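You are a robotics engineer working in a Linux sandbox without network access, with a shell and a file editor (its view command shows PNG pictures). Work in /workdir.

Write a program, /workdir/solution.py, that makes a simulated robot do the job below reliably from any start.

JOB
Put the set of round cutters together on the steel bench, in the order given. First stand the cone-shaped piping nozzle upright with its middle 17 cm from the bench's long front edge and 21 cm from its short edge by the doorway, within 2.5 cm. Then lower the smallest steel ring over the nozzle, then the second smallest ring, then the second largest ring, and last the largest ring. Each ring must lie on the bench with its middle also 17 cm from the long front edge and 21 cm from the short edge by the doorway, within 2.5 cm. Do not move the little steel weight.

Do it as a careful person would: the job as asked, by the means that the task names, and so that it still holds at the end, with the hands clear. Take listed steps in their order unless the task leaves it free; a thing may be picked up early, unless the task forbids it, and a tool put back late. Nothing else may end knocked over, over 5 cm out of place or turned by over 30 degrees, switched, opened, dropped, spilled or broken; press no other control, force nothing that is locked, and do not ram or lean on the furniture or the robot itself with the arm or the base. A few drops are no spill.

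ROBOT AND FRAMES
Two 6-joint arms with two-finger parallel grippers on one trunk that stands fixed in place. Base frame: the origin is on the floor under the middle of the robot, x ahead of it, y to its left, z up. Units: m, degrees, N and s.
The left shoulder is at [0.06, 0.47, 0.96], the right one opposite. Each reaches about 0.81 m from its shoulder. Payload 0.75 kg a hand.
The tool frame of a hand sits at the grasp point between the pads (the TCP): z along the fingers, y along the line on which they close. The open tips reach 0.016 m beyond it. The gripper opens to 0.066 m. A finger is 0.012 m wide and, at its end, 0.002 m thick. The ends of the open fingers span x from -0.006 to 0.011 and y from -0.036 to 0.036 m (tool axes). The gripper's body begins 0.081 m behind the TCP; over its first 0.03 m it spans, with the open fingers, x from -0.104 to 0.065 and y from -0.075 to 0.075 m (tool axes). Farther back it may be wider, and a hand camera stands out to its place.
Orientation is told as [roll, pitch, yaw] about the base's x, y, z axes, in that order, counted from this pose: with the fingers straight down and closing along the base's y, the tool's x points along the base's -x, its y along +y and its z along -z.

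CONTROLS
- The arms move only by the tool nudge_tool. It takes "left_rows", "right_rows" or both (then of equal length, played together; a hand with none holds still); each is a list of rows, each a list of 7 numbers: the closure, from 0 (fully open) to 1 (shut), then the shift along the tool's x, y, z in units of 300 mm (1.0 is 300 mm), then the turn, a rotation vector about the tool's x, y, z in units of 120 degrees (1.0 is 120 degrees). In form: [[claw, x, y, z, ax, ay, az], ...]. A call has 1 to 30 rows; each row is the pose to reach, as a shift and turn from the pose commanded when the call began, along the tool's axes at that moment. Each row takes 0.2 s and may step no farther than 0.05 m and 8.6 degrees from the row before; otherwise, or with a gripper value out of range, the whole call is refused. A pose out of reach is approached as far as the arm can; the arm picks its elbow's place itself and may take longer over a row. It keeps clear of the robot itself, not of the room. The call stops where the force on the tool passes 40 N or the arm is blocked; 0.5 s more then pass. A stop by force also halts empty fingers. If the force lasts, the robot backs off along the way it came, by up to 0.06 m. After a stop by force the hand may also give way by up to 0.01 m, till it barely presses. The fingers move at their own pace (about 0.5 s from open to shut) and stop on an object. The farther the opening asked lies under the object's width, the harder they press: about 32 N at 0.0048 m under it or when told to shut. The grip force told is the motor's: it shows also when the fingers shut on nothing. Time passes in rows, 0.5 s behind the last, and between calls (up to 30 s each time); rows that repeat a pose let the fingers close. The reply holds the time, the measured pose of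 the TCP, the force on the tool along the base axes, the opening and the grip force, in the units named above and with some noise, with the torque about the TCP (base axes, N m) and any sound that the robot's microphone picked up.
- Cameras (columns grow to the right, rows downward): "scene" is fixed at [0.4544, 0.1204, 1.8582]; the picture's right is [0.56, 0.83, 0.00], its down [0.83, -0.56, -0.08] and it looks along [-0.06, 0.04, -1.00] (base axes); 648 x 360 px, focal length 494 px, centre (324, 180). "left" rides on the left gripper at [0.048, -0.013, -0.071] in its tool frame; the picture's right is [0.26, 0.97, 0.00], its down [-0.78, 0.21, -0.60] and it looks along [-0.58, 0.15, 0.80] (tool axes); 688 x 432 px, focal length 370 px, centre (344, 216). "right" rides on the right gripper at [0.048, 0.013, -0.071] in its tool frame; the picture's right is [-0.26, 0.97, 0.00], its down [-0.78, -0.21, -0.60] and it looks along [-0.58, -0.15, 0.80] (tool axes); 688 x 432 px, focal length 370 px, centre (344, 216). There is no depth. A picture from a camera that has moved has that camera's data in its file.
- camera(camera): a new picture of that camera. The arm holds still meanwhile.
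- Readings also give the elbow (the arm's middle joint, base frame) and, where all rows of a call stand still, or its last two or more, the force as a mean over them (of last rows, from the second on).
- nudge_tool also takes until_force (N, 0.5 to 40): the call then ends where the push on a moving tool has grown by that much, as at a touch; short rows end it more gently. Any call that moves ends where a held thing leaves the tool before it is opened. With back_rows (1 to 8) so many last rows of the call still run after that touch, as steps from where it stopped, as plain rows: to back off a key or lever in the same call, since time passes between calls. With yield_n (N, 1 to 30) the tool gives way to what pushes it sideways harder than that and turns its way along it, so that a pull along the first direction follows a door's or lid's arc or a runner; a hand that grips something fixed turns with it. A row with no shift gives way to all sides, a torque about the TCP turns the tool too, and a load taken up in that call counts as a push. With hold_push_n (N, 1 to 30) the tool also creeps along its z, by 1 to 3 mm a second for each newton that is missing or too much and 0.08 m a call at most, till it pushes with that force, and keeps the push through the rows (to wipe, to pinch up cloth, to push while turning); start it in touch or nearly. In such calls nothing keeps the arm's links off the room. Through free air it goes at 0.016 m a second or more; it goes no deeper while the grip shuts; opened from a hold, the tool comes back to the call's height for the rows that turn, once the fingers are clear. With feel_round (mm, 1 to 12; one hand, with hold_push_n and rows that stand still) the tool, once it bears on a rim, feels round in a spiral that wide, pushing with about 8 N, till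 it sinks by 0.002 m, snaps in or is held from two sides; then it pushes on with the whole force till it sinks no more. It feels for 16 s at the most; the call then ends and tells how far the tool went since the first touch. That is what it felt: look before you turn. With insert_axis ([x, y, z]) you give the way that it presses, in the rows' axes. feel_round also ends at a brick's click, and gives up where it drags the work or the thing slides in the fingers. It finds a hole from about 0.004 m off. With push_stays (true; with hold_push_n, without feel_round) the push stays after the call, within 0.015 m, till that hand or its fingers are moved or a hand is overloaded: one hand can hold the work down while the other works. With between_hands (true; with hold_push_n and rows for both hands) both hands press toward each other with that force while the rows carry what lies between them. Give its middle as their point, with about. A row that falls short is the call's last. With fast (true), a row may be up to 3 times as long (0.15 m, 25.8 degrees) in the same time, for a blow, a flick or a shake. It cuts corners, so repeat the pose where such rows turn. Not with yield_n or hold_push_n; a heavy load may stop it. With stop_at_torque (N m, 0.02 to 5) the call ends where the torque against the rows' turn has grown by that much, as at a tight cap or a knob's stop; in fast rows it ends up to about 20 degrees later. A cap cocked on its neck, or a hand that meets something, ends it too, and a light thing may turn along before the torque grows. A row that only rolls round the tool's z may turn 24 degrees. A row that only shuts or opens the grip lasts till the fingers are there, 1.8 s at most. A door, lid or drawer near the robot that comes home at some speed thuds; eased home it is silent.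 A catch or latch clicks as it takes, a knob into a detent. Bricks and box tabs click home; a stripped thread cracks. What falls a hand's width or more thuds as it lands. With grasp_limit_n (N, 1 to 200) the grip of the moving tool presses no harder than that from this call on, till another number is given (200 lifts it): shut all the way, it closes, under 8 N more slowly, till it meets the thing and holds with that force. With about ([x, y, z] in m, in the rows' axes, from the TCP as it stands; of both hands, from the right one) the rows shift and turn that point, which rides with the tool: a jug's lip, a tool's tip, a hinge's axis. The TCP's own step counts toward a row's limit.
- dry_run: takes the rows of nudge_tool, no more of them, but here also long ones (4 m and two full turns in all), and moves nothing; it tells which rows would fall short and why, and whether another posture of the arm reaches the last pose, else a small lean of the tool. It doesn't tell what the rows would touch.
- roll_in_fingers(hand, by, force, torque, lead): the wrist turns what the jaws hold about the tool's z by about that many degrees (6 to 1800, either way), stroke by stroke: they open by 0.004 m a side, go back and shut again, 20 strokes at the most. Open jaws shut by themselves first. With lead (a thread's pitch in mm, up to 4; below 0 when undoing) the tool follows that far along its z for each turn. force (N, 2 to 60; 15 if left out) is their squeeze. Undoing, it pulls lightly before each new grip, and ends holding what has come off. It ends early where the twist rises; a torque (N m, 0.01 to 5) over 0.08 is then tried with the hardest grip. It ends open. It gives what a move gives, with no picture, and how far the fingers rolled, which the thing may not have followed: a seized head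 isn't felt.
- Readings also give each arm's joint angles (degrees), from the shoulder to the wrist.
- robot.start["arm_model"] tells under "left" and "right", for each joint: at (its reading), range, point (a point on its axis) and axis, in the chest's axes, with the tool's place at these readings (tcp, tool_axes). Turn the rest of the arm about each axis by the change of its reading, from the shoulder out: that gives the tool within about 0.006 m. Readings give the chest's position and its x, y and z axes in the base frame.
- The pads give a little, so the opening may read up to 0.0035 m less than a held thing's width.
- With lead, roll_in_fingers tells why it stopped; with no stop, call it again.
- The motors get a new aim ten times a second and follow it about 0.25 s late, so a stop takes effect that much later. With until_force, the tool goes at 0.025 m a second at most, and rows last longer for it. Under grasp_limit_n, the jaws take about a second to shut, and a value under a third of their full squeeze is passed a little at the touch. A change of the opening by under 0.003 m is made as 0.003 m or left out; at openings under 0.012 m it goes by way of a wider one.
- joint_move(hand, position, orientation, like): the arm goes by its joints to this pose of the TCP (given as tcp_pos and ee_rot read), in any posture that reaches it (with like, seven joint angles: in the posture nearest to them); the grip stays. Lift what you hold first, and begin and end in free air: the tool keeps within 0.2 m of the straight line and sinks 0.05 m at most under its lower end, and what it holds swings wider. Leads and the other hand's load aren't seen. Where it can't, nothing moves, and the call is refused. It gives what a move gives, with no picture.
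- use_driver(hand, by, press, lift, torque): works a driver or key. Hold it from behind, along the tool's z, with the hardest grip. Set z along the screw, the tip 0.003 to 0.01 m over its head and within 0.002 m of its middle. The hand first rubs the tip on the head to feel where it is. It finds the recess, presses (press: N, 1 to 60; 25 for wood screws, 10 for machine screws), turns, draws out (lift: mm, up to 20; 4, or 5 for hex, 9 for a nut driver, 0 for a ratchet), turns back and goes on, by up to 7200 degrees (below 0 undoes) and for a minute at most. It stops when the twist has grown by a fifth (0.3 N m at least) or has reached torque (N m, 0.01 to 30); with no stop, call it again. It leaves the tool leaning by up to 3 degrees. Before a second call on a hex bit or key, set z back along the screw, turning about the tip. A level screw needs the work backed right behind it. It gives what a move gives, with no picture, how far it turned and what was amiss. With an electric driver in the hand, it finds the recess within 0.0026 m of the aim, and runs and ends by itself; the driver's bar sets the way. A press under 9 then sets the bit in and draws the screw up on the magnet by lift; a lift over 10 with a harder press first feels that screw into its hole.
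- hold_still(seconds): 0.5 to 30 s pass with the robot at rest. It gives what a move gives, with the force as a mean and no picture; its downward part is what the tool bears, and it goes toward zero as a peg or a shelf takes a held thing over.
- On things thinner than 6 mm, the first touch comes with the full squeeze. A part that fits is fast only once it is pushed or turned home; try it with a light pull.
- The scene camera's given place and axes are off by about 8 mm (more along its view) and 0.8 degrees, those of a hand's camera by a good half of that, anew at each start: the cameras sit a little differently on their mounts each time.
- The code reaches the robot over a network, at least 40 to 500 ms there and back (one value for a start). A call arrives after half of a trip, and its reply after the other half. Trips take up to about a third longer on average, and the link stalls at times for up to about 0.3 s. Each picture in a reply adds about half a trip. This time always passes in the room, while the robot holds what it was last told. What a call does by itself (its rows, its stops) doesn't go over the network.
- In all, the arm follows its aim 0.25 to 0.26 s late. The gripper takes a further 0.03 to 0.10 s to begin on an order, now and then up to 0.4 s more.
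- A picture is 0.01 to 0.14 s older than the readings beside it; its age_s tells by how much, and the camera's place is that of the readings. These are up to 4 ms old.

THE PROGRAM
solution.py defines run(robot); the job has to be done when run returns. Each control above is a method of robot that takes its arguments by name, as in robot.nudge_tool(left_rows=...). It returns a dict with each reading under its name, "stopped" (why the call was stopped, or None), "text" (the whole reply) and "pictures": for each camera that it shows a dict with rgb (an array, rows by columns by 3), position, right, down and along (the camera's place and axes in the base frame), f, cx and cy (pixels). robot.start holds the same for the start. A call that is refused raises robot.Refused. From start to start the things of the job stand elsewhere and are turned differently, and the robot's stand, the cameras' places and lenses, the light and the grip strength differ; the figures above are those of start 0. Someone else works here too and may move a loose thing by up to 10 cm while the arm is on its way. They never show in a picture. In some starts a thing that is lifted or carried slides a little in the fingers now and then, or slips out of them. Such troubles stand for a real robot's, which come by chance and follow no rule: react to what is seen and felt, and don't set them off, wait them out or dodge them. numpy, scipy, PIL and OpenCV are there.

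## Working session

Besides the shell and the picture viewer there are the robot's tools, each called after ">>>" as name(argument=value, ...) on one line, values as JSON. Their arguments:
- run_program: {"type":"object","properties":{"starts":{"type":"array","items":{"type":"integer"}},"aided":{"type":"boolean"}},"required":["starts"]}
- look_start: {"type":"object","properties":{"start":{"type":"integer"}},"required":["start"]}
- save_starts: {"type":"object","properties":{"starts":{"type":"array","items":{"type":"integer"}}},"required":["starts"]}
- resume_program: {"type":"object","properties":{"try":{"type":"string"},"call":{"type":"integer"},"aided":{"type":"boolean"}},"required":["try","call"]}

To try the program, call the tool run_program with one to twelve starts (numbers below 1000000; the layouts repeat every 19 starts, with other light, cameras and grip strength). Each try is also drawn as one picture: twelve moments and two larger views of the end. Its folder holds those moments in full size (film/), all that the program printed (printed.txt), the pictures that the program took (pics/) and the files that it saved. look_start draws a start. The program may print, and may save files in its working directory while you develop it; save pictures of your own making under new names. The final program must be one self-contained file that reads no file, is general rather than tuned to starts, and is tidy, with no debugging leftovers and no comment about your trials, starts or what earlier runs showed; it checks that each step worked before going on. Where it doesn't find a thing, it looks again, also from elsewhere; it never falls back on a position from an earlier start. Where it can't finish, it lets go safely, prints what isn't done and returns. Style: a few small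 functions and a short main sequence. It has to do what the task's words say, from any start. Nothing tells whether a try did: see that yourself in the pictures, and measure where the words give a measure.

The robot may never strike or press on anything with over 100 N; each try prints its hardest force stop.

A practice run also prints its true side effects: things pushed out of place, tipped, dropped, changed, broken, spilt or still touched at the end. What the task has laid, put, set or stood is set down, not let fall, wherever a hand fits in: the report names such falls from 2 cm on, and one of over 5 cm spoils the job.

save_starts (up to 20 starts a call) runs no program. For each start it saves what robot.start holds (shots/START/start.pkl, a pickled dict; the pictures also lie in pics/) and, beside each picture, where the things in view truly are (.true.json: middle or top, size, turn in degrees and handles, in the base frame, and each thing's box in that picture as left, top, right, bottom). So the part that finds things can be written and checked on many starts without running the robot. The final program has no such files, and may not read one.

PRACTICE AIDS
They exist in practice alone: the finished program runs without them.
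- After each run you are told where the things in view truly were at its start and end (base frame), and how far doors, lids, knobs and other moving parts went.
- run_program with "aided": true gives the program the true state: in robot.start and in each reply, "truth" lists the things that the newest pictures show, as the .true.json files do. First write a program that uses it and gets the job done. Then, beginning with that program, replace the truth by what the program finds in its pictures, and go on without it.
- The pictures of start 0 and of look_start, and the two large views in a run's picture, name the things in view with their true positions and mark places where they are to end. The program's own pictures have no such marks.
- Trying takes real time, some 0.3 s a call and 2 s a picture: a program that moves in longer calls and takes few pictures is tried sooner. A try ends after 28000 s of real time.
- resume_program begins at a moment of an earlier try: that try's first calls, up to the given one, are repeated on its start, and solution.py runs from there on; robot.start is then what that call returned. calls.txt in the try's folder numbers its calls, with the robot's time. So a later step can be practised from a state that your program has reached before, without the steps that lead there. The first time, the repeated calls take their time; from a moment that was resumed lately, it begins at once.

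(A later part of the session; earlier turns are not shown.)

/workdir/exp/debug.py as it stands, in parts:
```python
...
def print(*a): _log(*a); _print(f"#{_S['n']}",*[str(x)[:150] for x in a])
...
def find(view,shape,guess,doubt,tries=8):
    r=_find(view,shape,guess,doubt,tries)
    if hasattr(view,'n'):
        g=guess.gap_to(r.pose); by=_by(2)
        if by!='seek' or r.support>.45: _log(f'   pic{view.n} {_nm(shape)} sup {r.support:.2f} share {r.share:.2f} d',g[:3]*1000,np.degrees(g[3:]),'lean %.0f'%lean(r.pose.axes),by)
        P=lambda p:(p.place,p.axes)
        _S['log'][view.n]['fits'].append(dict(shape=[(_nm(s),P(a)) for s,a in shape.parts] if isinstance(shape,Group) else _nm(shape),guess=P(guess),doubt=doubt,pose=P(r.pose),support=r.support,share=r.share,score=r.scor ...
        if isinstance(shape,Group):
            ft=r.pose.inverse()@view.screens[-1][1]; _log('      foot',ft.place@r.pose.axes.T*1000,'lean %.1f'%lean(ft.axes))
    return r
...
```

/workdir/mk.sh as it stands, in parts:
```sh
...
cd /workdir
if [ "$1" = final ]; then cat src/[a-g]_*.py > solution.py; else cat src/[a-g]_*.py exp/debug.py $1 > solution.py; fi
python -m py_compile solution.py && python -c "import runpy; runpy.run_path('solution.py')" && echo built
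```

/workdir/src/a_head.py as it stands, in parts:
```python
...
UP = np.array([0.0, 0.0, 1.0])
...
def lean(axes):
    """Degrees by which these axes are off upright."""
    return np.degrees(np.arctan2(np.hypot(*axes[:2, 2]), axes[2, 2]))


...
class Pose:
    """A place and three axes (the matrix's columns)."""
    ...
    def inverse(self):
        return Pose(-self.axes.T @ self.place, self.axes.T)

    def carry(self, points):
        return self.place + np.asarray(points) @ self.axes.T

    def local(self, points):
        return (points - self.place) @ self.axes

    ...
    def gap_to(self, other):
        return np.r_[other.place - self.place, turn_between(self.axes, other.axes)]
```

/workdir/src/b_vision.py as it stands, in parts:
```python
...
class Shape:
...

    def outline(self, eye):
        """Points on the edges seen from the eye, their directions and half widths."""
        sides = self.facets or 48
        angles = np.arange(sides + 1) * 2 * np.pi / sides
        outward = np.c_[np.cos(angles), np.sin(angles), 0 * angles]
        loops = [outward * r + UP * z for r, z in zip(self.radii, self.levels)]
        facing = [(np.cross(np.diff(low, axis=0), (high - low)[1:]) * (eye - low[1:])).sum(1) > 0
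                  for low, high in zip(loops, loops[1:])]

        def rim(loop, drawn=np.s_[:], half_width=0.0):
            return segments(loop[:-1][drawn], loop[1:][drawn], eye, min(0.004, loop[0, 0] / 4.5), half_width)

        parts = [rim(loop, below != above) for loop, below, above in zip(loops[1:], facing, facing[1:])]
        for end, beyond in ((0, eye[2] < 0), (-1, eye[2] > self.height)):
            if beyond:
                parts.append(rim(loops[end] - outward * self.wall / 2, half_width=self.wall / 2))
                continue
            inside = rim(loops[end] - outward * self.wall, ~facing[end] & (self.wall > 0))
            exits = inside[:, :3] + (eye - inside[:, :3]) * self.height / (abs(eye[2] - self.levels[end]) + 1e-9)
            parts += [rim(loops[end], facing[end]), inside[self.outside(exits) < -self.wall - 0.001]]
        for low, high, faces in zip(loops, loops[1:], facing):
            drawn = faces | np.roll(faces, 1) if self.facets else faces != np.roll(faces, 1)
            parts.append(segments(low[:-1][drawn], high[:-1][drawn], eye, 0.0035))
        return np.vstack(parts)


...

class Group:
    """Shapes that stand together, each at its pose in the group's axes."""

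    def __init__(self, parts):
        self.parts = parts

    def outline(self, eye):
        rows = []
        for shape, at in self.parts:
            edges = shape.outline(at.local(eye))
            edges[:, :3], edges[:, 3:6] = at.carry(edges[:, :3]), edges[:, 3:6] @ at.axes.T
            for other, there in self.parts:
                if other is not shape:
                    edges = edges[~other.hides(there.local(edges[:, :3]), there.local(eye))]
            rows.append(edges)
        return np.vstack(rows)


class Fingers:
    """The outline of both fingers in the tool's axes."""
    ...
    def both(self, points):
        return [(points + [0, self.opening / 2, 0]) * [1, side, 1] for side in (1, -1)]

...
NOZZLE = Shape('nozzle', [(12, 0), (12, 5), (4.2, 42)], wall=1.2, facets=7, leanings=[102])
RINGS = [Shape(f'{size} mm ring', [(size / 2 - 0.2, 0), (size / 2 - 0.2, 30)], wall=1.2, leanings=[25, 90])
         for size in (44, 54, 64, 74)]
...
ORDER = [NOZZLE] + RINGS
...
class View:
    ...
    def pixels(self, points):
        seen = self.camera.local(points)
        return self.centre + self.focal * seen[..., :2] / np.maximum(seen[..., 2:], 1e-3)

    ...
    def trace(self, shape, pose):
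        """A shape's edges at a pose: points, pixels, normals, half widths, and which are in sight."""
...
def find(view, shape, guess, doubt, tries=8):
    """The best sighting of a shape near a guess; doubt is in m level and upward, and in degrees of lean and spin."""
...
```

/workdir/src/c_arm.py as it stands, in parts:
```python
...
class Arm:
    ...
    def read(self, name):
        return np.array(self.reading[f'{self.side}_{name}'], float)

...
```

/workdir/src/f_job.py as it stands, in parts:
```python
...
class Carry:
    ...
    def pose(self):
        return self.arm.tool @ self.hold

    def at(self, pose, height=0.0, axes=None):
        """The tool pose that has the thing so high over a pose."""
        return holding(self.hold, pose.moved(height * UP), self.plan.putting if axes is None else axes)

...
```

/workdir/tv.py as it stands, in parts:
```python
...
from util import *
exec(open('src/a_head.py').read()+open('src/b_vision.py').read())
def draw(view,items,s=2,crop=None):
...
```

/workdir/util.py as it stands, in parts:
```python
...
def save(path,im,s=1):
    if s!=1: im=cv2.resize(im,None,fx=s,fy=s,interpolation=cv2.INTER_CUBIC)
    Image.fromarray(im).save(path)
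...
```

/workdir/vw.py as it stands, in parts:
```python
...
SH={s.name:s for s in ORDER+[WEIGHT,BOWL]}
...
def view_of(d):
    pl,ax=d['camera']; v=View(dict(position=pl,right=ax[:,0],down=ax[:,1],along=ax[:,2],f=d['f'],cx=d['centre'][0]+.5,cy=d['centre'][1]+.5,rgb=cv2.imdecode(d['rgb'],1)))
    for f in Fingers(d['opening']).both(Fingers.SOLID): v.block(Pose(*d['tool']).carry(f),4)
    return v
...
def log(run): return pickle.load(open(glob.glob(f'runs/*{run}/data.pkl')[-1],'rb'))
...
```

View /workdir/pics/a.png

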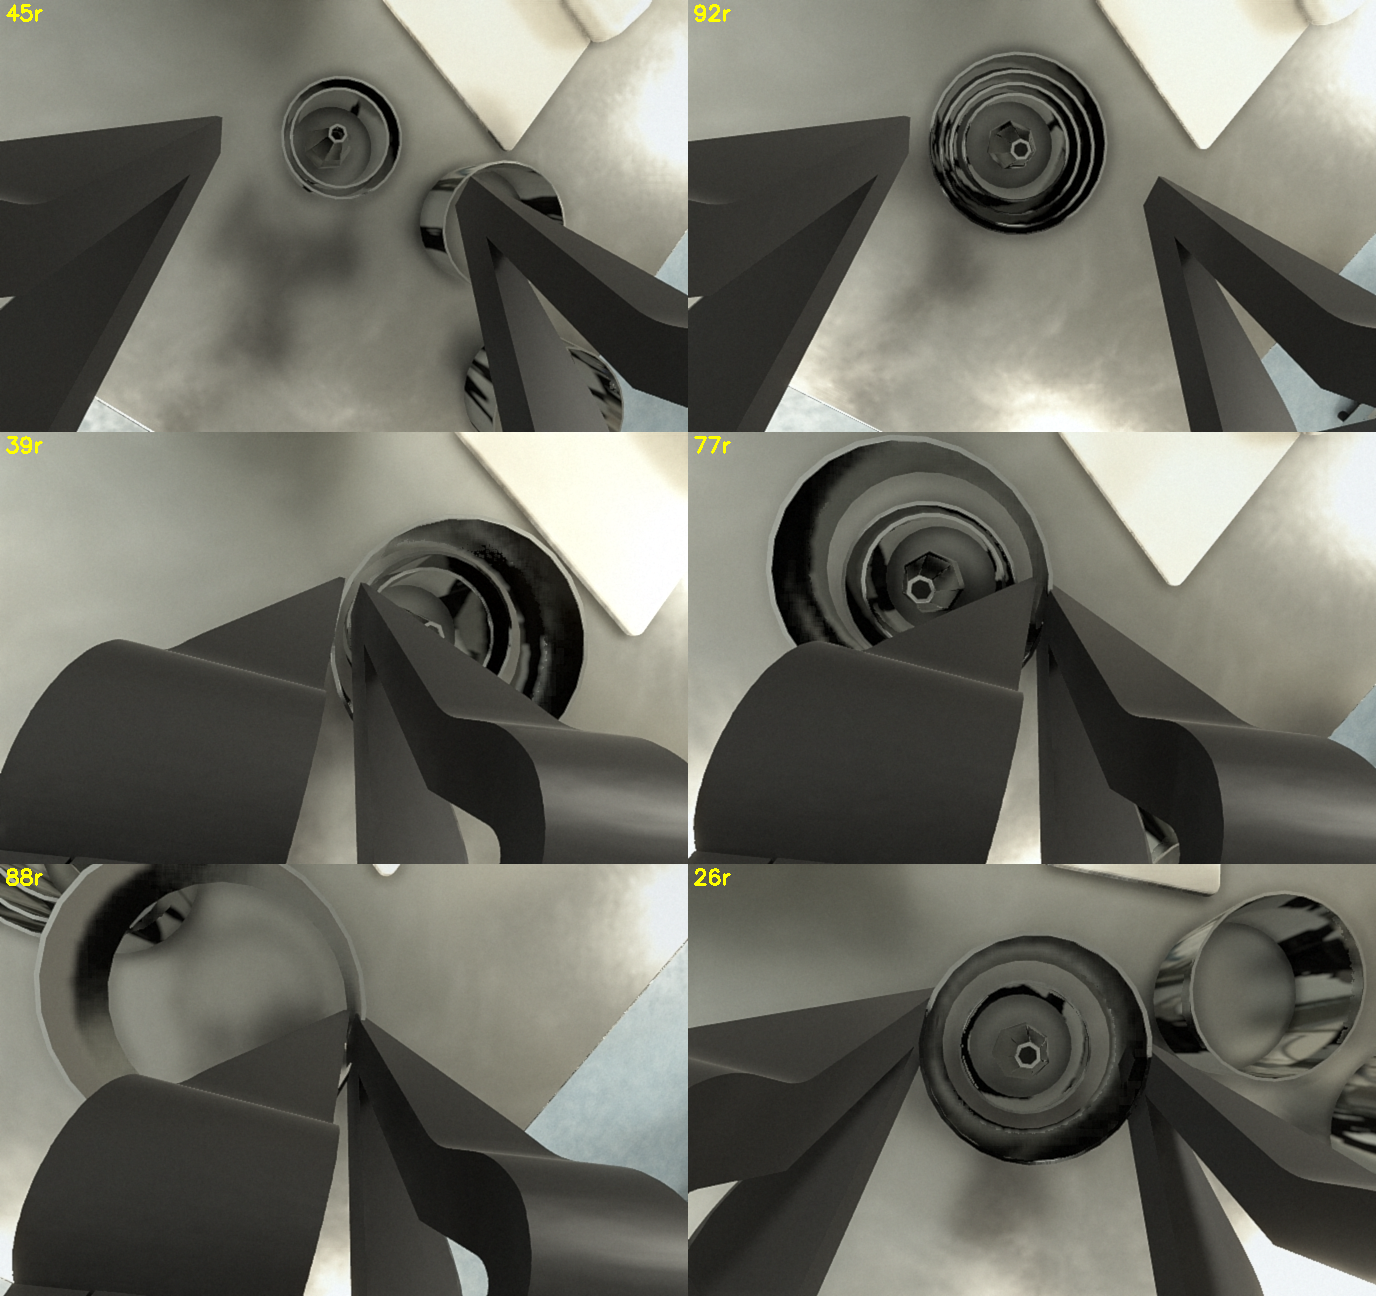

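```bash
cd /workdir && awk '/pic24 /,/SURVEY/' runs/016_start11/log.txt | cut -c1-130; awk '/pic75 /,/SURVEY/' runs/016_start11/log.txt | cut -c1-130;  awk '/pic87 /,/Done/' runs/016_start11/log.txt | cut -c1-130
```

```text
   pic24 54 mm ring sup 0.56 share 0.84 d [ 1.2 -0.1  0. ] [0.  0.2 0. ] lean 0 check
 #134 l lower_over z81 err [-0.3  1.7 -3. ] 0.6 F [  0  -1 -10] o50.7
 #135 l lower_over z82 err [-0.7  1.  -0.3] 0.1 F [-26  -3  -6] o50.7
   pic25 54 mm ring sup 0.67 share 0.84 d [-0.4 -0.5 -0.5] [ 0.1  0.2 -0. ] lean 0 check
   pic25 Group sup 0.73 share 1.00 d [ 0.9  1.1 -0.6] [-0.3 -1.4  0. ] lean 1 lower_over
      foot [-1.3 -0.3 53.7] lean 1.7
 #137 l lower_over z64 err [-0.1  0.4 -1.3] 0.3 F [29  2  2] o50.7
   pic26 54 mm ring sup 0.76 share 0.88 d [-0.8 -0.5 -2.1] [-3.2  0.8 -0.1] lean 3 check
   pic26 Group sup 0.75 share 1.00 d [-1.1 -0.7 -6.2] [-1.4 -0.4 -0. ] lean 2 lower_over
      foot [ 0.4  0.6 39.7] lean 2.2
 #139 l lower_over z60 err [0.5 0.  1.2] 0.2 F [24  3  0] o50.7
   pic27 54 mm ring sup 0.71 share 0.88 d [ 0.  -0.1  0.1] [ 0.5 -0.1  0. ] lean 2 check
   pic27 Group sup 0.76 share 1.00 d [-0.2  0.2 -0.6] [-0.2 -0.4  0. ] lean 3 lower_over
      foot [ 0.7 -0.6 38.9] lean 0.6
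 #141 l lower_over z60 err [0.4 0.2 0.5] 0.2 F [27  0  1] o50.7
   pic28 54 mm ring sup 0.72 share 0.88 d [ 0.1  0.4 -0.1] [0.6 0.  0. ] lean 2 check
   pic28 Group sup 0.79 share 1.00 d [ 0.3 -0.   0.2] [0.4 0.1 0. ] lean 3 lower_over
      foot [ 0.3  0.4 37.2] lean 0.3
 #143 l lower_over z60 err [-1.2  0.6  0.3] 0.3 F [22  1  0] o50.7
 #144 l lower_over z60 err [-0.3 -0.6  1.4] 0.2 F [-23  -2  -4] o50.7
 #145 l lower_over z60 err [-0.2  0.2 -0.3] 0.4 F [-24  -2  -5] o50.7
   pic29 54 mm ring sup 0.70 share 0.86 d [ 0.2 -0.   0.6] [ 0.3 -0.7  0. ] lean 3 check
   pic29 Group sup 0.81 share 1.00 d [-0.  -0.1  0.3] [-0.1 -0.1 -0. ] lean 3 lower_over
      foot [-0.   0.4 37. ] lean 0.7
 #147 l lower_over z60 err [ 0.2  0.1 -1.4] 0.1 F [6 1 6] o50.7
   pic30 54 mm ring sup 0.68 share 0.88 d [-0.7 -0.   0.7] [0.9 0.2 0. ] lean 2 check
   pic30 Group sup 0.82 share 1.00 d [-0.2  0.1 -0. ] [ 0.  -0.1  0. ] lean 3 lower_over
      foot [-0.3 -0.1 36.4] lean 1.0
 #149 l lower_over z59 err [-1.9  1.1 -0.5] 0.4 F [27  0  1] o50.7
 #150 l lower_over z59 err [-0.8  1.4 -0.4] 0.3 F [-13  -1  -2] o50.7
 #151 l lower_over z59 err [ 0.7 -0.6  2.1] 0.4 F [-22   0  -4] o50.7
 #152 l lower_over z59 err [-1.2 -0.4 -2.2] 0.3 F [3 0 6] o50.7
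   pic31 54 mm ring sup 0.73 share 0.88 d [ 0.9 -0.5 -2.9] [-0.8  0.2 -0. ] lean 3 check
   pic31 Group sup 0.82 share 1.00 d [ 0.2 -0.3 -0.3] [-0.1  0.3 -0. ] lean 3 lower_over
      foot [-0.6  0.3 32.1] lean 0.4
 #154 l lower_over z44 err [-1.2 -0.  -3.2] 0.3 F [6 0 6] o50.7
   pic32 54 mm ring sup 0.70 share 0.89 d [-0.2  0.2 -0.2] [ 0.4 -0.6  0. ] lean 3 check
   pic32 Group sup 0.82 share 1.00 d [-0.4  0.3  1. ] [1.5 0.5 0. ] lean 2 lower_over
      foot [-0.8  0.7 15.6] lean 1.3
 #156 l lower_over z37 err [-1.5  0.4 -2.3] 0.2 F [-24  -1  -4] o50.7
 #157 l lower_over z37 err [ 0.4 -1.7  0.8] 0.2 F [-22  -2  -2] o50.7
 #158 l touch_down z33 err [-0.1  0.   0.8] 0.1 F [5 2 5] o50.7
 #159 l touch_down z28 err [-0.2  0.3 -0.6] 0.1 F [4 0 7] o50.7
 #160 l touch_down z23 err [ 1.1 -0.1  4.1] 0.6 F [ 6  0 11] o50.7
 #162 l let_go z70 err [-1.6 -0.6 -0.4] 0.5 F [22  1  0] o65.6
 #165 l park z190 err [-2.1  0.5  2.6] 0.8 F [10 -2  5] o65.6
SURVEY goal [553.5 104.1] nest off [-3.5 -8.1] {'74': [400, 4], '64': [502, 24]} [[792, -134], [686, 312], [790, -198], [790, -68]
   pic75 64 mm ring sup 0.65 share 0.55 d [-3.6  0.4  1.2] [-0.6  0.8 -0. ] lean 1 check
 #357 l lower_over z85 err [-0.8 -0.   0.1] 0.5 F [-32   2  -9] o2.4
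 #358 l lower_over z81 err [-0.8 -0.5 -0.9] 0.2 F [33 -3  5] o2.4
   pic76 64 mm ring sup 0.81 share 0.53 d [-0.1 -0.5 -1.2] [ 1.2  0.7 -0. ] lean 2 check
   pic76 Group sup 0.78 share 0.49 d [ 4.7 -5.6  0.6] [-0.2  0.9  0. ] lean 1 lower_over
      foot [-5.9  5.2 51.2] lean 1.4
 #360 l lower_over z66 err [-0.3  1.3  0.9] 0.2 F [ 0 -1  4] o2.4
 #361 l lower_over z66 err [-0.2  1.2 -0.5] 0.3 F [-21   0  -3] o2.4
 #362 l lower_over z66 err [ 0.5  0.6 -0.4] 0.4 F [-26   3  -5] o2.4
   pic77 64 mm ring sup 0.81 share 0.53 d [-0.6 -0.4  1.6] [-0.2  0.   0. ] lean 1 check
   pic77 Group sup 0.75 share 0.47 d [-0.5 -0.6 -1.1] [-0.1 -0.3  0. ] lean 1 lower_over
      foot [ 0.7  0.3 39.3] lean 0.4
 #364 l lower_over z46 err [ 1.4 -0.6 17.3] 1.8 F [25  0 10] o2.4
   pic78 64 mm ring sup 0.78 share 0.54 d [-0.1  2.   0.7] [2.6 0.8 0. ] lean 1 check
   pic78 Group sup 0.77 share 0.46 d [0.3 0.1 0.7] [-0.5 -0.3  0. ] lean 1 lower_over
      foot [ 1.2  0.  37.5] lean 2.2
 #366 l lower_over z47 err [ 0.2  0.2 17.9] 1.7 F [24 -1 10] o2.7
   pic79 64 mm ring sup 0.78 share 0.53 d [0.3 0.  0.4] [ 1.2 -0.8  0. ] lean 2 check
   pic79 Group sup 0.75 share 0.45 d [ 0.1 -0.2 -1.1] [ 0.1 -0.5  0. ] lean 1 lower_over
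      foot [ 1.2 -0.4 39.4] lean 1.6
 #368 l lower_over z63 err [-0.6  0.3  3. ] 0.2 F [-26   0  -4] o2.4
 #369 l lower_over z63 err [0.6 0.5 2.8] 0.5 F [-8  1  3] o2.4
 #370 l lower_over z63 err [0.4 0.3 2.5] 0.4 F [ 6 -2 10] o2.4
 #371 l lower_over z63 err [-0.5 -1.1  1. ] 0.6 F [11  0 13] o2.7
   pic80 64 mm ring sup 0.82 share 0.51 d [ 0.6  0.6 -0. ] [ 1.6 -0.1  0. ] lean 1 check
   pic80 Group sup 0.78 share 0.46 d [-1.   0.3  0.7] [-0.   0.4 -0. ] lean 1 lower_over
      foot [ 0.8 -0.4 37.2] lean 1.6
 #373 l lower_over z48 err [ 0.9 -0.1 17.6] 1.6 F [22 -1  8] o2.7
   pic81 64 mm ring sup 0.79 share 0.52 d [ 0.1 -0.1  0.9] [-0.5 -1.   0. ] lean 3 check
   pic81 Group sup 0.80 share 0.46 d [ 0.6 -0.6 -0.2] [-1.1 -0.8  0. ] lean 2 lower_over
      foot [ 1.1 -0.7 39. ] lean 1.7
 #375 l lower_over z64 err [-0.1  0.8  3.8] 0.4 F [-25   1  -4] o2.4
 #376 l lower_over z64 err [0.1 0.6 3.5] 0.2 F [-2  1  8] o2.4
 #377 l lower_over z64 err [ 0.4 -1.   1.9] 0.6 F [ 3  0 10] o2.4
 #378 l lower_over z64 err [ 0.8 -0.4  2.1] 0.5 F [-23   0   1] o2.4
   pic82 64 mm ring sup 0.80 share 0.52 d [-0.  -0.2 -1.7] [ 1.   1.4 -0. ] lean 1 check
   pic82 Group sup 0.76 share 0.47 d [-0.1  0.2 -2.2] [ 1.   1.4 -0. ] lean 1 lower_over
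      foot [ 0.5 -1.1 39.7] lean 0.4
 #380 l lower_over z64 err [ 0.6 -0.7  2.3] 0.5 F [-5 -2  7] o2.4
 #381 l lower_over z64 err [ 0.8 -1.2  0.9] 0.5 F [ 1 -1  9] o2.7
 #382 l lower_over z64 err [0.9 1.4 1.4] 0.5 F [-6 -2  6] o2.7
 #383 l lower_over z64 err [-0.1  2.5  0.9] 0.2 F [29 -1  2] o2.4
   pic83 64 mm ring sup 0.79 share 0.54 d [-1.9 -1.1 -1.1] [-3.7  2.3  0. ] lean 6 check
   pic83 Group sup 0.81 share 0.46 d [-0.9 -0.   3.7] [-0.5  0.1  0. ] lean 2 lower_over
      foot [ 0.5  0.8 32.9] lean 4.1
 #385 l lower_over z50 err [-0.6  0.8 -1.3] 0.2 F [-18   2  -2] o2.4
   pic84 64 mm ring sup 0.81 share 0.52 d [-1.  -0.3  1.9] [ 1.3  0.2 -0. ] lean 1 check
   pic84 Group sup 0.78 share 0.46 d [-0.5 -0.8  4.8] [ 1.   2.4 -0.1] lean 3 lower_over
      foot [-0.6  1.5 15.8] lean 2.1
 #387 l lower_over z44 err [-1.  -0.9  0.1] 0.2 F [-25   0  -4] o2.4
 #389 l let_go z89 err [-0.4  0.2  2.8] 0.5 F [25 -1  2] o14.3
 #392 l park z190 err [-0.4 -0.7  3. ] 0.9 F [11 -2  5] o66.0
SURVEY goal [553.5 104.1] nest off [-5.5 -2.1] {'74': [400, 4]} [[792, -134], [686, 312], [822, -434], [790, -198], [790, -68]] t 
   pic87 74 mm ring sup 0.67 share 0.50 d [ 1.  -1.   2.1] [-1.2  1.  -0. ] lean 2 take
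 #403 l take z34 err [1.1 0.4 1.1] 0.4 F [-17   1   0] o27.9
 #405 l take z76 err [ 0.1 -0.2 -1.5] 0.3 F [ -1   1 -10] o1.7
 #406 l lower_over z71 err [-0.7 -1.   0.4] 0.1 F [-26   1  -6] o1.7
   pic88 74 mm ring sup 0.61 share 0.52 d [ 0.3 -1.9 -0.1] [-2.   1.6 -0. ] lean 3 check
 #408 l lower_over z83 err [ 0.7 -0.5  0.3] 0.2 F [-27   3  -7] o1.7
 #409 l lower_over z81 err [ 0.6 -0.   0.9] 0.3 F [-27   1  -7] o1.7
   pic89 74 mm ring sup 0.76 share 0.53 d [0.1 0.1 0.4] [ 0.3  0.4 -0. ] lean 0 check
   pic89 Group sup 0.65 share 0.54 d [2.8 5.1 4.4] [1.3 0.9 0. ] lean 2 lower_over
      foot [-2.3 -5.5 50.8] lean 1.3
 #411 l lower_over z67 err [ 1.2 -0.2  1.4] 0.4 F [-12   0  -1] o1.7
 #412 l lower_over z67 err [-1.7  0.2 -2. ] 0.8 F [-28   2  -6] o1.7
 #413 l lower_over z67 err [ 0.   0.3 -2. ] 0.4 F [32 -3  3] o1.7
 #414 l lower_over z67 err [ 0.7 -0.1 -1.1] 0.3 F [28 -2  2] o1.7
   pic90 74 mm ring sup 0.77 share 0.52 d [-0.2 -0.7 -1.1] [ 1.6 -1.8 -0.1] lean 3 check
   pic90 Group sup 0.63 share 0.48 d [-1.1 -1.1  1.7] [-0.2  1.1  0. ] lean 2 lower_over
      foot [ 1.4 -0.  33.3] lean 3.7
 #416 l lower_over z55 err [ 1.4 -0.5  1.4] 0.5 F [-29   1  -5] o1.7
   pic91 74 mm ring sup 0.78 share 0.54 d [-0.3  3.2 -3.7] [-5.4  2.9  0.2] lean 7 check
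   pic91 Group sup 0.63 share 0.48 d [-1.3 -2.1  2.8] [-1.1  1.   0.1] lean 3 lower_over
      foot [ 1.8  3.8 14.8] lean 5.0
 #418 l lower_over z49 err [-0.7  0.6  1.3] 0.4 F [-30   3  -6] o1.7
 #420 l let_go z96 err [-0.3  0.4  0.3] 0.4 F [ 1  1 -8] o13.9
 #423 l park z190 err [-2.3 -1.2  3.4] 0.9 F [10 -1  6] o66.0
SURVEY goal [553.5 104.1] nest off [-5.5 -0.1] {} [[792, -134], [686, 312], [790, -198], [790, -68]] t 2773 call 424
 #426 l read_nest z101 err [ 0.8 -0.7 -2.8] 0.3 F [2 0 6] o66.0
   pic92 74 mm ring sup 0.84 share 1.00 d [ 0.8 -1.   9.5] [-0.8  4.6  0. ] lean 5 read_nest
   pic92 64 mm ring sup 0.84 share 1.00 d [-1.3  0.6 -0.6] [-0. -0.  0.] lean 5 read_nest
   pic92 54 mm ring sup 0.77 share 1.00 d [ 0.5  0.7 -0.3] [-0. -0.  0.] lean 5 read_nest
   pic92 44 mm ring sup 0.71 share 1.00 d [0.6 0.  0.8] [ 0.  0. -0.] lean 5 read_nest
   pic92 nozzle sup 0.33 share 1.00 d [ 0.2 -1.9 -0. ] [0.3 0.  3.9] lean 5 read_nest
 #428 l read_nest z142 err [0.5 0.1 0.6] 0.2 F [-27   0 -10] o66.0
   pic93 74 mm ring sup 0.85 share 0.91 d [13.2  3.6 10.1] [ 3.7  0.8 -0. ] lean 4 read_nest
   pic93 64 mm ring sup 0.76 share 0.92 d [-0.6  0.8 -0.3] [0. 0. 0.] lean 4 read_nest
   pic93 54 mm ring sup 0.75 share 0.95 d [-0.6  1.   0.1] [-0. -0. -0.] lean 4 read_nest
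   pic93 44 mm ring sup 0.73 share 1.00 d [0.3 0.1 0.9] [0. 0. 0.] lean 4 read_nest
   pic93 nozzle sup 0.35 share 1.00 d [-0.2 -0.5  0. ] [-0.   0.1 -1.3] lean 4 read_nest
 #431 l park z190 err [-0.3 -0.5  2.2] 1.0 F [10  1  5] o66.0
SURVEY goal [553.5 104.1] nest off [-5.5 -0.1] {} [[792, -134], [820, -432], [686, 312], [790, -68]] t 2847 call 432
 #434 l read_nest z111 err [ 0.2 -0.2 -4.3] 0.5 F [ 8 -1  8] o66.0
   pic94 74 mm ring sup 0.87 share 1.00 d [-1.4 -0.4 -4.8] [0.2 6.8 0. ] lean 7 read_nest
   pic94 64 mm ring sup 0.82 share 1.00 d [-1.8  0.6 -0.4] [-0. -0.  0.] lean 7 read_nest
   pic94 54 mm ring sup 0.73 share 1.00 d [0.  1.  0.3] [-0. -0.  0.] lean 7 read_nest
   pic94 44 mm ring sup 0.59 share 1.00 d [ 0.5 -0.   0.3] [-0.  0.  0.] lean 7 read_nest
   pic94 nozzle sup 0.43 share 1.00 d [ 4.8  0.9 -0. ] [ 5.  -0.1 42.1] lean 7 read_nest
 #437 l park z190 err [-0.8 -0.1  3. ] 0.8 F [10  0  6] o66.0
Done. Placed: ['nozzle', '44 mm ring', '54 mm ring', '64 mm ring', '74 mm ring']
```

```bash
cd /workdir && export OMP_NUM_THREADS=1 OPENBLAS_NUM_THREADS=1; cat tvis.py; cat tp.py; python tvis.py
```

```text
import glob
from util import *
exec(''.join(open(f).read() for f in sorted(glob.glob('src/[a-c]_*.py'))))
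class Rb: pass
rb=Rb(); rb.start=start(0); np.set_printoptions(precision=1,suppress=True,linewidth=200)
for h in('left','right'):
    arm=Arm(rb,h); q=arm.posture(arm.told); print(q,rb.start[h+'_joint angles'],arm.told.gap_to(arm.chain(q)[2])*1000)
q=np.array([20,30,50,25,70,-150.]); print(arm.posture(arm.chain(q)[2]))
def hold_of(shape,tilt,side):
    axes=hand_axes(0,tilt)
    if side: return Pose([0,side*(shape.radius-shape.wall/2),shape.height-.008]-axes@[.004,0,.016],axes).inverse()
    return Pose(.02*UP-axes@[.004,0,.010],axes).inverse()
arm=Arm(rb,'left'); pic=rb.start['pictures']['left']
for k,side in((0,0),(1,0),(2,1),(2,-1),(3,1),(3,-1)):
    ring,inner=RINGS[k],ORDER[k]; v=View(pic)
    for f in Fingers(2*ring.radius-.003 if not side else .002).both(Fingers.SOLID): v.block(arm.tool.carry(f),4)
    out=f'{ring.name[:2]} {side:2d} '
    for tilt in range(-35,21,5):
        held=arm.tool@hold_of(ring,tilt,side); v.screens=[]; a=v.trace(ring,held)[4].mean(); v.screens=[(ring,held)]
        r=[]
        for z in(.054,.036,.02):
            nest=held@Pose([0,0,-z]); pts,_,_,_,vis=v.trace(inner,nest); top=nest.local(pts)[:,2]>inner.height-1e-4; r.append(vis[top].mean())
        out+=' |%d: %d %d,%d,%d'%(tilt,a*10,*(np.array(r)*10))
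    print(out)
import sys,time,glob,types
from util import *
exec(''.join(open(f).read() for f in sorted(glob.glob('src/[a-e]_*.py'))))
class Rb: pass
def world(s):
    rb=Rb(); rb.start=start(s); arms=[Arm(rb,h) for h in('left','right')]
    T,c,ex,ey=layout(s); P=lambda k:np.r_[T[k]['centre'][:2],.9]
    pl={NOZZLE:P('star piping nozzle'),**{r:P('r'+r.name[:2]) for r in RINGS}}
    ex_=[(BOWL,c+ex*(np.array(P('r64')-c)@ex+.16)+ey*.39)]+([(WEIGHT,P('test weight'))] if 'test weight' in T else [])
    S=Survey.__new__(Survey); S.goal=S.nest=c+.17*ex+.21*ey
    def upd():
        S.things=list(pl.items())+ex_
        free=[p for p in (c+ex*x+ey*y for x in np.arange(.055,.4,.03) for y in np.arange(.055,.45,.03)) if .09<apart(p,S.goal)<.18 and all(apart(p,q)>sh.radius+.05 for sh,q in S.things)]
        S.free=free[::len(free)//10+1]
    return arms,S,pl,upd
def desc(S,p):
    def d(pose,axes,things):
        tool=holding(p.hold,pose,axes); q=p.arm.posture(tool.moved(.05*UP)); pts=np.vstack([o.skin(Pose(x)) for o,x in things]+[UP])
        return 'r%+.0f e%.0f c%.0f'%(q[5],q[2],1000*clearance(tool,hand_parts(gape(p.shape)),pts))
    ax=p.hold.inverse().axes; tl=np.degrees(np.arctan2(ax[0,2],-ax[2,2]))
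    return '| %s %s%+.0f%s %.1f [%s][%s]%s '%(p.shape.name[:2],p.arm.side[0],tl,'' if not is_wide(p.shape) else '+-'[int(p.hold.place[1]<0)],p.strain,d(p.start,p.taking,S.others(p.shape,p.start.place)),d(p.end,p.putting,S.others(p.shape,p.start.place,not p.nests)),'' if p.nests else ' STAGE%.0f'%lean(p.end.axes))
def one(s):
    arms,S,pl,upd=world(s); out=f'{s:2d} '; t=time.time()
    for shp in ORDER:
        for k in range(2):
            upd(); p=plan_move(arms,S,shp,Pose(pl[shp]),False); out+=desc(S,p)
            pl[shp]=S.nest if p.nests else p.end.place
            if p.nests: break
    return out+'%.0fs'%(time.time()-t)
if __name__=='__main__':
    from multiprocessing import Pool
    with Pool(2) as p:
        for o in p.imap(one,[int(a) for a in sys.argv[1:]] or range(19)): print(o,flush=True)
[-37.2   6.1  66.    0.1 108.3 -37.1] [37.1, -5.2, 0.0, 77.2, 0.0, 108.4, 37.0] [ 0. -0.  0. -0. -0. -0.]
[ 62.3  44.5  23.2  -0.1 113.   62.1] [62.2, 33.4, 0.0, 34.2, 0.0, 113.1, 62.1] [ 0.  0. -0.  0. -0.  0.]
[  20.   30.   50.   25.   70. -150.]
44  0  |-35: 8 10,10,10 |-30: 8 10,10,10 |-25: 8 10,10,10 |-20: 8 10,10,10 |-15: 8 10,10,10 |-10: 8 10,10,10 |-5: 8 10,10,10 |0: 8 10,10,10 |5: 8 3,10,10 |10: 8 0,10,10 |15: 7 0,5,10 |20: 7 0,0,10
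54  0  |-35: 8 10,10,10 |-30: 8 10,10,10 |-25: 8 10,10,10 |-20: 8 10,10,10 |-15: 8 10,10,10 |-10: 8 7,9,10 |-5: 8 6,6,8 |0: 8 5,5,7 |5: 8 4,5,6 |10: 8 5,4,5 |15: 8 5,4,5 |20: 8 1,3,4
64  1  |-35: 4 3,4,4 |-30: 4 4,4,4 |-25: 4 4,4,4 |-20: 4 5,5,4 |-15: 4 5,5,4 |-10: 4 6,5,5 |-5: 4 4,4,5 |0: 4 3,3,3 |5: 3 3,3,2 |10: 4 4,2,1 |15: 4 4,2,1 |20: 4 3,3,1
64 -1  |-35: 4 3,3,4 |-30: 4 3,3,4 |-25: 4 3,3,4 |-20: 4 3,3,4 |-15: 4 2,2,3 |-10: 4 2,2,2 |-5: 4 2,2,2 |0: 4 2,2,2 |5: 5 4,2,1 |10: 5 5,1,1 |15: 5 6,1,1 |20: 5 5,2,1
74  1  |-35: 4 3,4,5 |-30: 4 4,4,5 |-25: 4 4,4,5 |-20: 4 5,5,4 |-15: 3 5,4,4 |-10: 3 5,4,3 |-5: 3 3,2,3 |0: 3 2,2,2 |5: 3 3,2,2 |10: 3 4,2,2 |15: 3 4,2,1 |20: 3 4,2,1
74 -1  |-35: 4 3,4,4 |-30: 4 3,3,4 |-25: 4 3,3,4 |-20: 4 3,3,4 |-15: 4 2,3,3 |-10: 4 2,2,3 |-5: 4 2,2,2 |0: 4 2,2,2 |5: 4 3,2,2 |10: 5 4,2,2 |15: 5 6,2,1 |20: 5 5,2,1
```

```bash
cd /workdir && export OMP_NUM_THREADS=1 OPENBLAS_NUM_THREADS=1; python - <<'E'
s=open('src/b_vision.py').read()
s=s.replace('''    def outline(self, eye):
        """Points on the edges seen from the eye, their directions and half widths."""''','''    def outline(self, eye, hollow=True):
        """Points on the edges seen from the eye, their directions and half widths."""''')
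s=s.replace("~facing[end] & (self.wall > 0))","~facing[end] & (hollow and self.wall > 0))")
s=s.replace('''class Group:
    """Shapes that stand together, each at its pose in the group's axes."""''','''class Nest:
    """Shapes that stand round each other, each at its pose in the nest's axes; only the smallest ring shows its inner foot."""''')
s=s.replace("edges = shape.outline(at.local(eye))","edges = shape.outline(at.local(eye), hollow=shape is RINGS[0])")
open('src/b_vision.py','w').write(s)
for f in('src/f_job.py','exp/debug.py','vw.py','tvis.py'):
    t=open(f).read().replace('isinstance(shape,Group)','isinstance(shape,Nest)').replace('Group(','Nest('); open(f,'w').write(t)
E
cat > tq.py <<'E'
# replay see-through sequences: nest picture, then pictures with the held ring
from vw import *
np.set_printoptions(precision=1,suppress=True,linewidth=200)
L=log(sys.argv[1]); I=Pose(np.zeros(3)); found=None; ims=[]
for i,d in enumerate(L):
    f=d['fits'][0]; v=view_of(d)
    if f['by']=='read_nest' and f['shape']!='nozzle' and L[i-1]['fits'][0]['by']!='read_nest':
        placed=ORDER[:ORDER.index(SH[f['shape']])+1]; pose=Pose(*f['guess']); found={}; o=f'{i} NEST'
        for shape in placed[::-1]:
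            r=find(v,shape if shape is NOZZLE else Nest([(shape,I)]),pose,((.004,.0005,.1) if found else (.016,.007,1.))+(20 if shape is NOZZLE else .01,))
            o+=f' | {shape.name[:2]} {r.support:.2f} {r.share:.1f} {(r.pose.place-pose.place)*1000} l{lean(r.pose.axes):.0f}'; pose=r.pose; found[shape]=pose; v.screens.append((shape,pose))
        print(o); inner,nest=next(iter(found.items())); G=Nest([(s,nest.inverse()@p) for s,p in found.items()]); first=True
    if f['by']=='check' and found and f['shape']!='nozzle' and not isinstance(d['fits'][-1]['shape'],str):
        S=SH[f['shape']]; h=find(v,S,Pose(*f['guess']),(.003,.003,3,.01)); v.screens.append((S,h.pose))
        r=find(v,G,nest,((.007,.004,1) if first else (.003,.003,1))+(.01,)); g=nest.gap_to(r.pose); nest=r.pose; first=False
        ft=h.pose.place-nest.carry(UP*inner.height)
        print(f'  {i} held {h.support:.2f} l{lean(h.pose.axes):.1f} nest {r.support:.2f} {r.share:.2f} d',g[:3]*1000,f'l{lean(nest.axes):.1f} foot',ft*1000,'tool z %.0f'%((d['tool'][0][2]-.9)*1000))
        if str(i) in sys.argv[2:]:
            im=v.rgb.copy(); sc=v.screens
            for sh,p,c,scr in((G,nest,(0,255,0),sc),(S,h.pose,(255,255,0),[])):
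                v.screens=scr; _,px,_,_,vis=v.trace(sh,p)
                for q in px[vis]: cv2.circle(im,tuple(int(x) for x in q+.5),1,c,-1)
            cv2.putText(im,str(i),(5,20),0,.7,(255,255,0),2); ims.append(im)
if ims:
    while len(ims)%2: ims.append(ims[0]*0)
    save('pics/a.png',np.vstack([np.hstack(ims[i:i+2]) for i in range(0,len(ims),2)]))
E
python tq.py 016_start11 38 39 41 48 55 78
```

```text
21 NEST | 44 0.84 1.0 [1. 1. 0.] l2 | no 0.63 1.0 [-1.1  1.5 -0.1] l2
  25 held 0.76 l2.3 nest 0.73 1.00 d [ 1.5  0.2 -0.2] l1.8 foot [-0.8 -1.  24.4] tool z 81
  26 held 0.82 l2.8 nest 0.66 1.00 d [ 0.2  0.4 -0.7] l1.7 foot [ 0.4 -0.3  7.3] tool z 63
  27 held 0.79 l2.6 nest 0.67 1.00 d [-0.2  0.1  0.2] l1.8 foot [ 0.4 -1.7  5.7] tool z 62
  28 held 0.79 l2.8 nest 0.66 1.00 d [ 0.1 -0.  -0.5] l1.8 foot [ 0.2 -0.9  4.3] tool z 60
  29 held 0.79 l2.7 nest 0.66 1.00 d [ 0.1 -0.1  0.5] l1.9 foot [-0.4 -1.   3.8] tool z 60
  30 held 0.78 l2.7 nest 0.66 1.00 d [-0.2  0.2 -0. ] l1.8 foot [-0.1 -1.4  2.3] tool z 58
  31 held 0.75 l3.0 nest 0.65 1.00 d [ 0.4 -0.2 -0.1] l1.8 foot [-0.9 -0.7 -0.1] tool z 56
  32 held 0.78 l3.0 nest 0.69 1.00 d [-0.3  0.4  0.4] l2.0 foot [ -1.4  -0.6 -16.3] tool z 41
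34 NEST | 54 0.90 1.0 [ 0.5 -1.3 -1.9] l1 | 44 0.86 1.0 [-0.   1.7  0.3] l1 | no 0.62 1.0 [-0.3  3.  -0.1] l1
  38 held 0.83 l3.3 nest 0.46 0.37 d [ 8.7 -9.3 -0.2] l0.6 foot [-13.8  13.1  14.1] tool z 76
  39 held 0.72 l2.9 nest 0.40 0.33 d [ 0.8 -0.4 -3.4] l0.4 foot [-16.6  11.7  -0.2] tool z 60
  40 held 0.83 l1.0 nest 0.44 0.30 d [-0.5 -0.3  2.8] l1.4 foot [-8.5  7.5 -2.9] tool z 62
  41 held 0.84 l2.2 nest 0.36 0.17 d [-3.4 -1.5  2.6] l1.3 foot [-3.6  3.1 -2.9] tool z 61
  42 held 0.82 l2.7 nest 0.42 0.27 d [-0.6  0.8  1.3] l0.5 foot [-5.9  7.7 -4.6] tool z 61
  43 held 0.83 l1.4 nest 0.48 0.28 d [0.  0.7 0.7] l1.7 foot [-6.4  7.  -5.8] tool z 60
45 NEST | 54 0.89 1.0 [ 2.2 -4.4  0.1] l2 | 44 0.84 1.0 [0.  1.1 0.5] l2 | no 0.64 1.0 [ 0.7  2.6 -0.1] l1
  48 held 0.77 l3.3 nest 0.92 0.18 d [-1.1  0.9  0.8] l0.6 foot [-5.5  2.8 21.2] tool z 82
  49 held 0.80 l4.2 nest 0.84 0.08 d [-1.4 -1.2 -2.3] l0.6 foot [ 9.2 -4.3 17.4] tool z 74
51 NEST | 54 0.93 1.0 [-0.3 -1.   1.3] l1 | 44 0.84 1.0 [0.1 1.1 0.4] l1 | no 0.62 1.0 [ 0.7  2.6 -0.2] l1
  54 held 0.77 l2.5 nest 0.92 0.19 d [-1.   0.9  0.7] l0.5 foot [-3.9  3.3 18.8] tool z 81
  55 held 0.81 l4.7 nest 0.83 0.22 d [ 0.8 -0.3 -0.7] l0.5 foot [-2.5  1.9  1.3] tool z 65
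  56 held 0.82 l2.2 nest 0.81 0.16 d [ 0.1 -0.1 -0.4] l0.4 foot [ 1.  -1.5  4.6] tool z 65
  57 held 0.79 l4.6 nest 0.80 0.12 d [ 1.3 -0.9  1.8] l0.6 foot [ 3.2 -2.5  0.1] tool z 61
  58 held 0.76 l5.7 nest 0.61 0.12 d [-1.9  3.3 -2. ] l0.7 foot [ 3.6 -3.7  6.5] tool z 70
  59 held 0.74 l4.1 nest 0.62 0.14 d [ 0.7 -2.7 -0. ] l0.6 foot [1.4 1.  5.6] tool z 67
  60 held 0.83 l1.1 nest 0.65 0.20 d [ 0.9 -1.3 -0.6] l0.7 foot [-0.2  1.   6.1] tool z 66
  61 held 0.80 l2.0 nest 0.69 0.18 d [ 0.2 -0.7 -1.8] l1.1 foot [-0.8  0.4  4.2] tool z 61
  62 held 0.81 l1.1 nest 0.71 0.14 d [-1.6  3.9 -0.5] l1.2 foot [ 3.8 -6.   1.9] tool z 60
64 NEST | 54 0.83 1.0 [  3.2  -0.1 -16.8] l0 | 44 0.64 1.0 [ 2.1 -3.   0.2] l0 | no 0.60 1.0 [-2.6  4.   0. ] l0
68 NEST | 54 0.91 1.0 [ 0.   0.5 -1.9] l0 | 44 0.80 1.0 [ 1.8 -1.3  0.1] l0 | no 0.60 1.0 [-0.4  3.1 -0.1] l0
72 NEST | 54 0.84 1.0 [0.7 0.9 2.9] l0 | 44 0.83 1.0 [ 1.2 -1.2  0.8] l0 | no 0.72 1.0 [ 0.6  3.2 -0.1] l0
  76 held 0.71 l3.7 nest 0.76 0.60 d [3.5 4.  2. ] l3.2 foot [-3.3  5.3 12.6] tool z 80
  77 held 0.87 l2.4 nest 0.84 0.39 d [-0.2 -0.9 -0.5] l3.2 foot [ 3.6 -1.   1.3] tool z 66
  78 held 0.82 l4.2 nest 0.81 0.37 d [0.1 0.3 0.2] l3.3 foot [ 4.1 -1.4  0.6] tool z 64
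  79 held 0.78 l4.8 nest 0.81 0.35 d [-0.  -0.2 -0.3] l3.4 foot [ 4.1 -1.7  1.6] tool z 65
  80 held 0.79 l3.9 nest 0.80 0.40 d [-0.7  0.5 -0.5] l3.0 foot [ 3.  -2.   1.6] tool z 64
  81 held 0.77 l5.8 nest 0.74 0.42 d [ 0.8 -0.4 -1.1] l3.4 foot [ 4.1 -2.1  2. ] tool z 66
  82 held 0.81 l3.2 nest 0.75 0.41 d [-0.5  0.2  0.3] l3.3 foot [ 2.8 -2.6  3. ] tool z 66
  83 held 0.80 l4.1 nest 0.79 0.38 d [-0.5 -0.   3. ] l3.7 foot [ 2.3 -0.4 -3.6] tool z 65
  84 held 0.82 l1.6 nest 0.70 0.42 d [-0.6 -0.8  0.8] l4.1 foot [  2.    1.3 -20.2] tool z 48
86 NEST | 64 0.86 1.0 [1.5 0.6 2.7] l0 | 54 0.88 1.0 [-0.6  0.3  0.6] l0 | 44 0.82 1.0 [ 0.6 -1.2  0.5] l0 | no 0.69 1.0 [ 0.3 -0.9 -0.2] l0
  89 held 0.81 l3.3 nest 0.84 0.57 d [1.2 1.1 2.6] l1.9 foot [-2.1 -4.2 16.6] tool z 81
  90 held 0.80 l4.0 nest 0.80 0.49 d [-0.1 -0.6 -0.4] l2.2 foot [0.5 1.  2.5] tool z 66
  91 held 0.73 l7.9 nest 0.85 0.51 d [-0.3 -0.6 -0.1] l2.2 foot [ -0.7   1.6 -12.4] tool z 56
92 NEST | 74 0.93 1.0 [ -0.   -1.6 -15.8] l0 | 64 0.83 1.0 [ 0.6  1.7 -0.5] l0 | 54 0.78 1.0 [4.1 0.3 0.3] l0 | 44 0.57 1.0 [-0.2  3.5  0.2] l0 | no 0.66 1.0 [-2.6 -5.6  0.1] l0
```

View /workdir/pics/a.png

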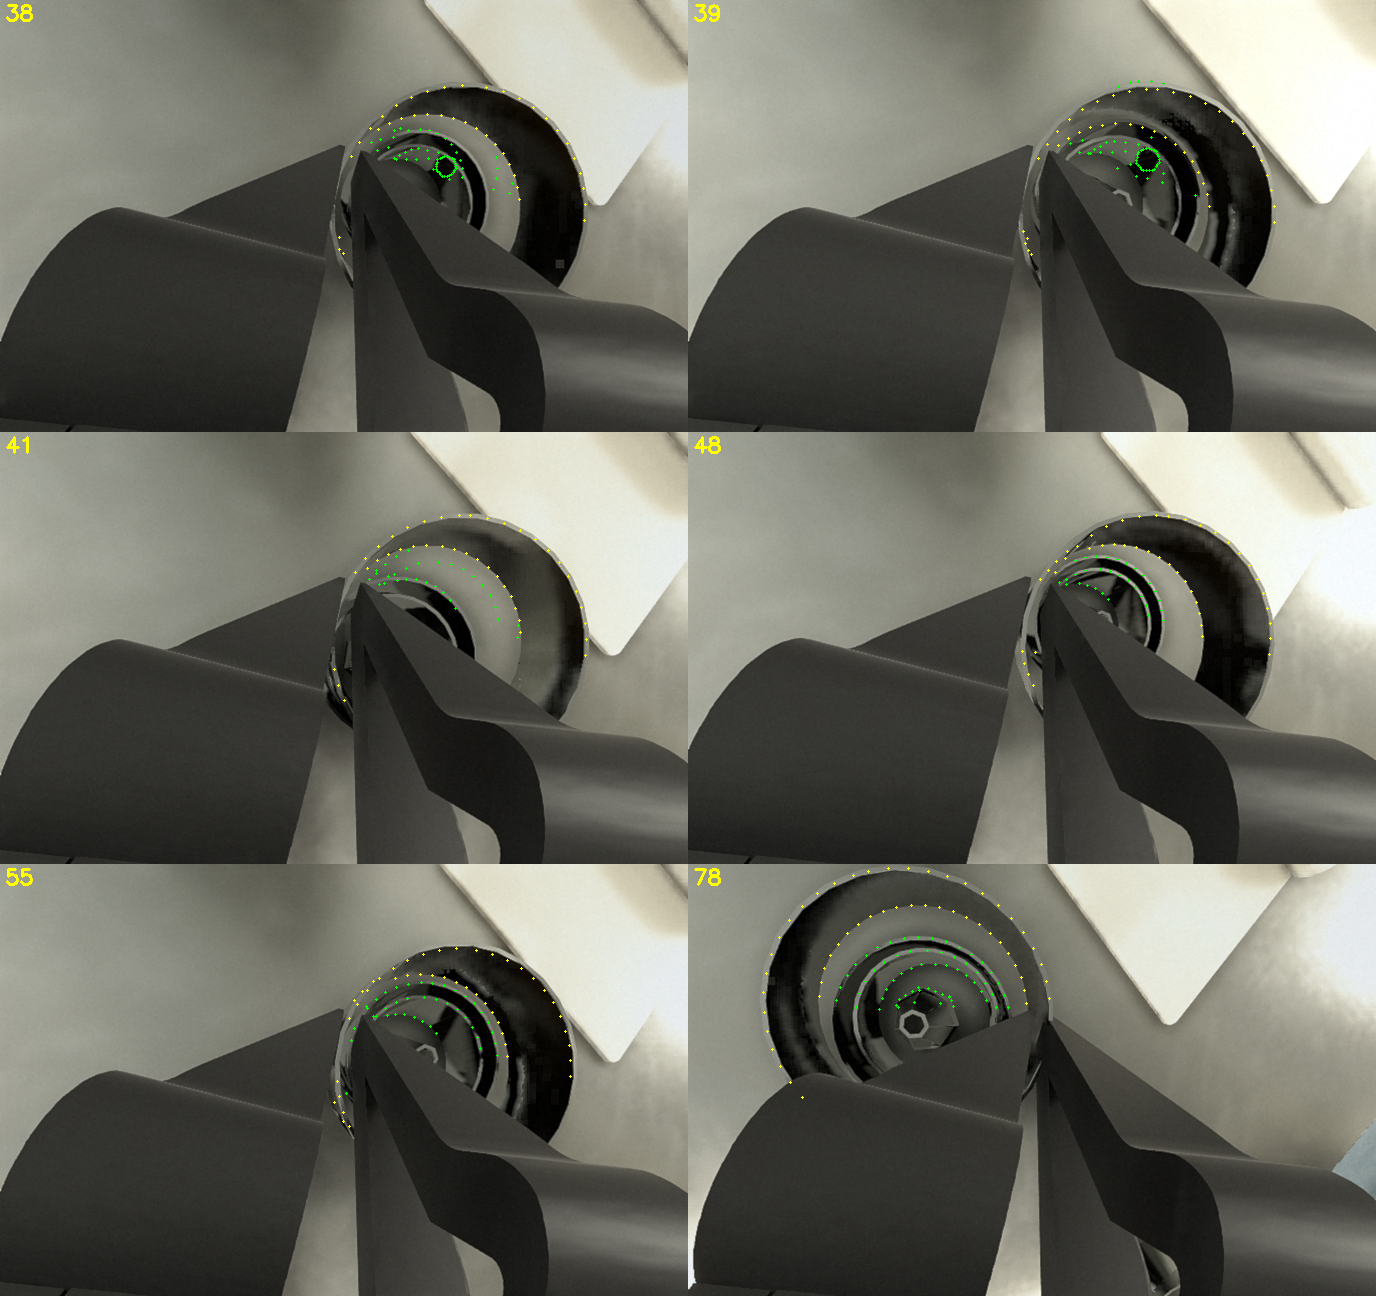

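```bash
cd /workdir && export OMP_NUM_THREADS=1 OPENBLAS_NUM_THREADS=1; cat > tf.py <<'E'
from vw import *
B=np.array([[8.7,0,16],[-.9,0,16],[8.7,2.7,16],[-24,7,-48],[-24,27,-48],[18,5,-30],[18.3,22,-30]])/1000
K=np.array([[-24,7,-48],[-24,27,-48],[20,7,-35],[20,24,-35],[27,7,-37],[27,26,-37],[32,7,-42],[32,27,-42]])/1000
ims=[]
for run,i in(('016_start11',78),('016_start11',55),('016_start11',26),('016_start11',45),('016_start0',2),('016_start0',5)):
    d=log(run)[i]; v=view_of(d); im=(255*(v.rgb/255.)**.6).astype(np.uint8); T=Pose(*d['tool'])
    for body,c in((B,(0,255,0)),(K,(255,0,0)),(Fingers.SOLID,(0,0,255))):
        for f in Fingers(d['opening']).both(body):
            cv2.polylines(im,[cv2.convexHull(np.clip(v.pixels(T.carry(f)),-5000,5000).astype(np.int32))],True,c,1)
    ims.append(im)
save('pics/a.png',np.vstack([np.hstack(ims[i:i+2]) for i in range(0,len(ims),2)]))
E
python tf.py
```

```text
(no output)
```

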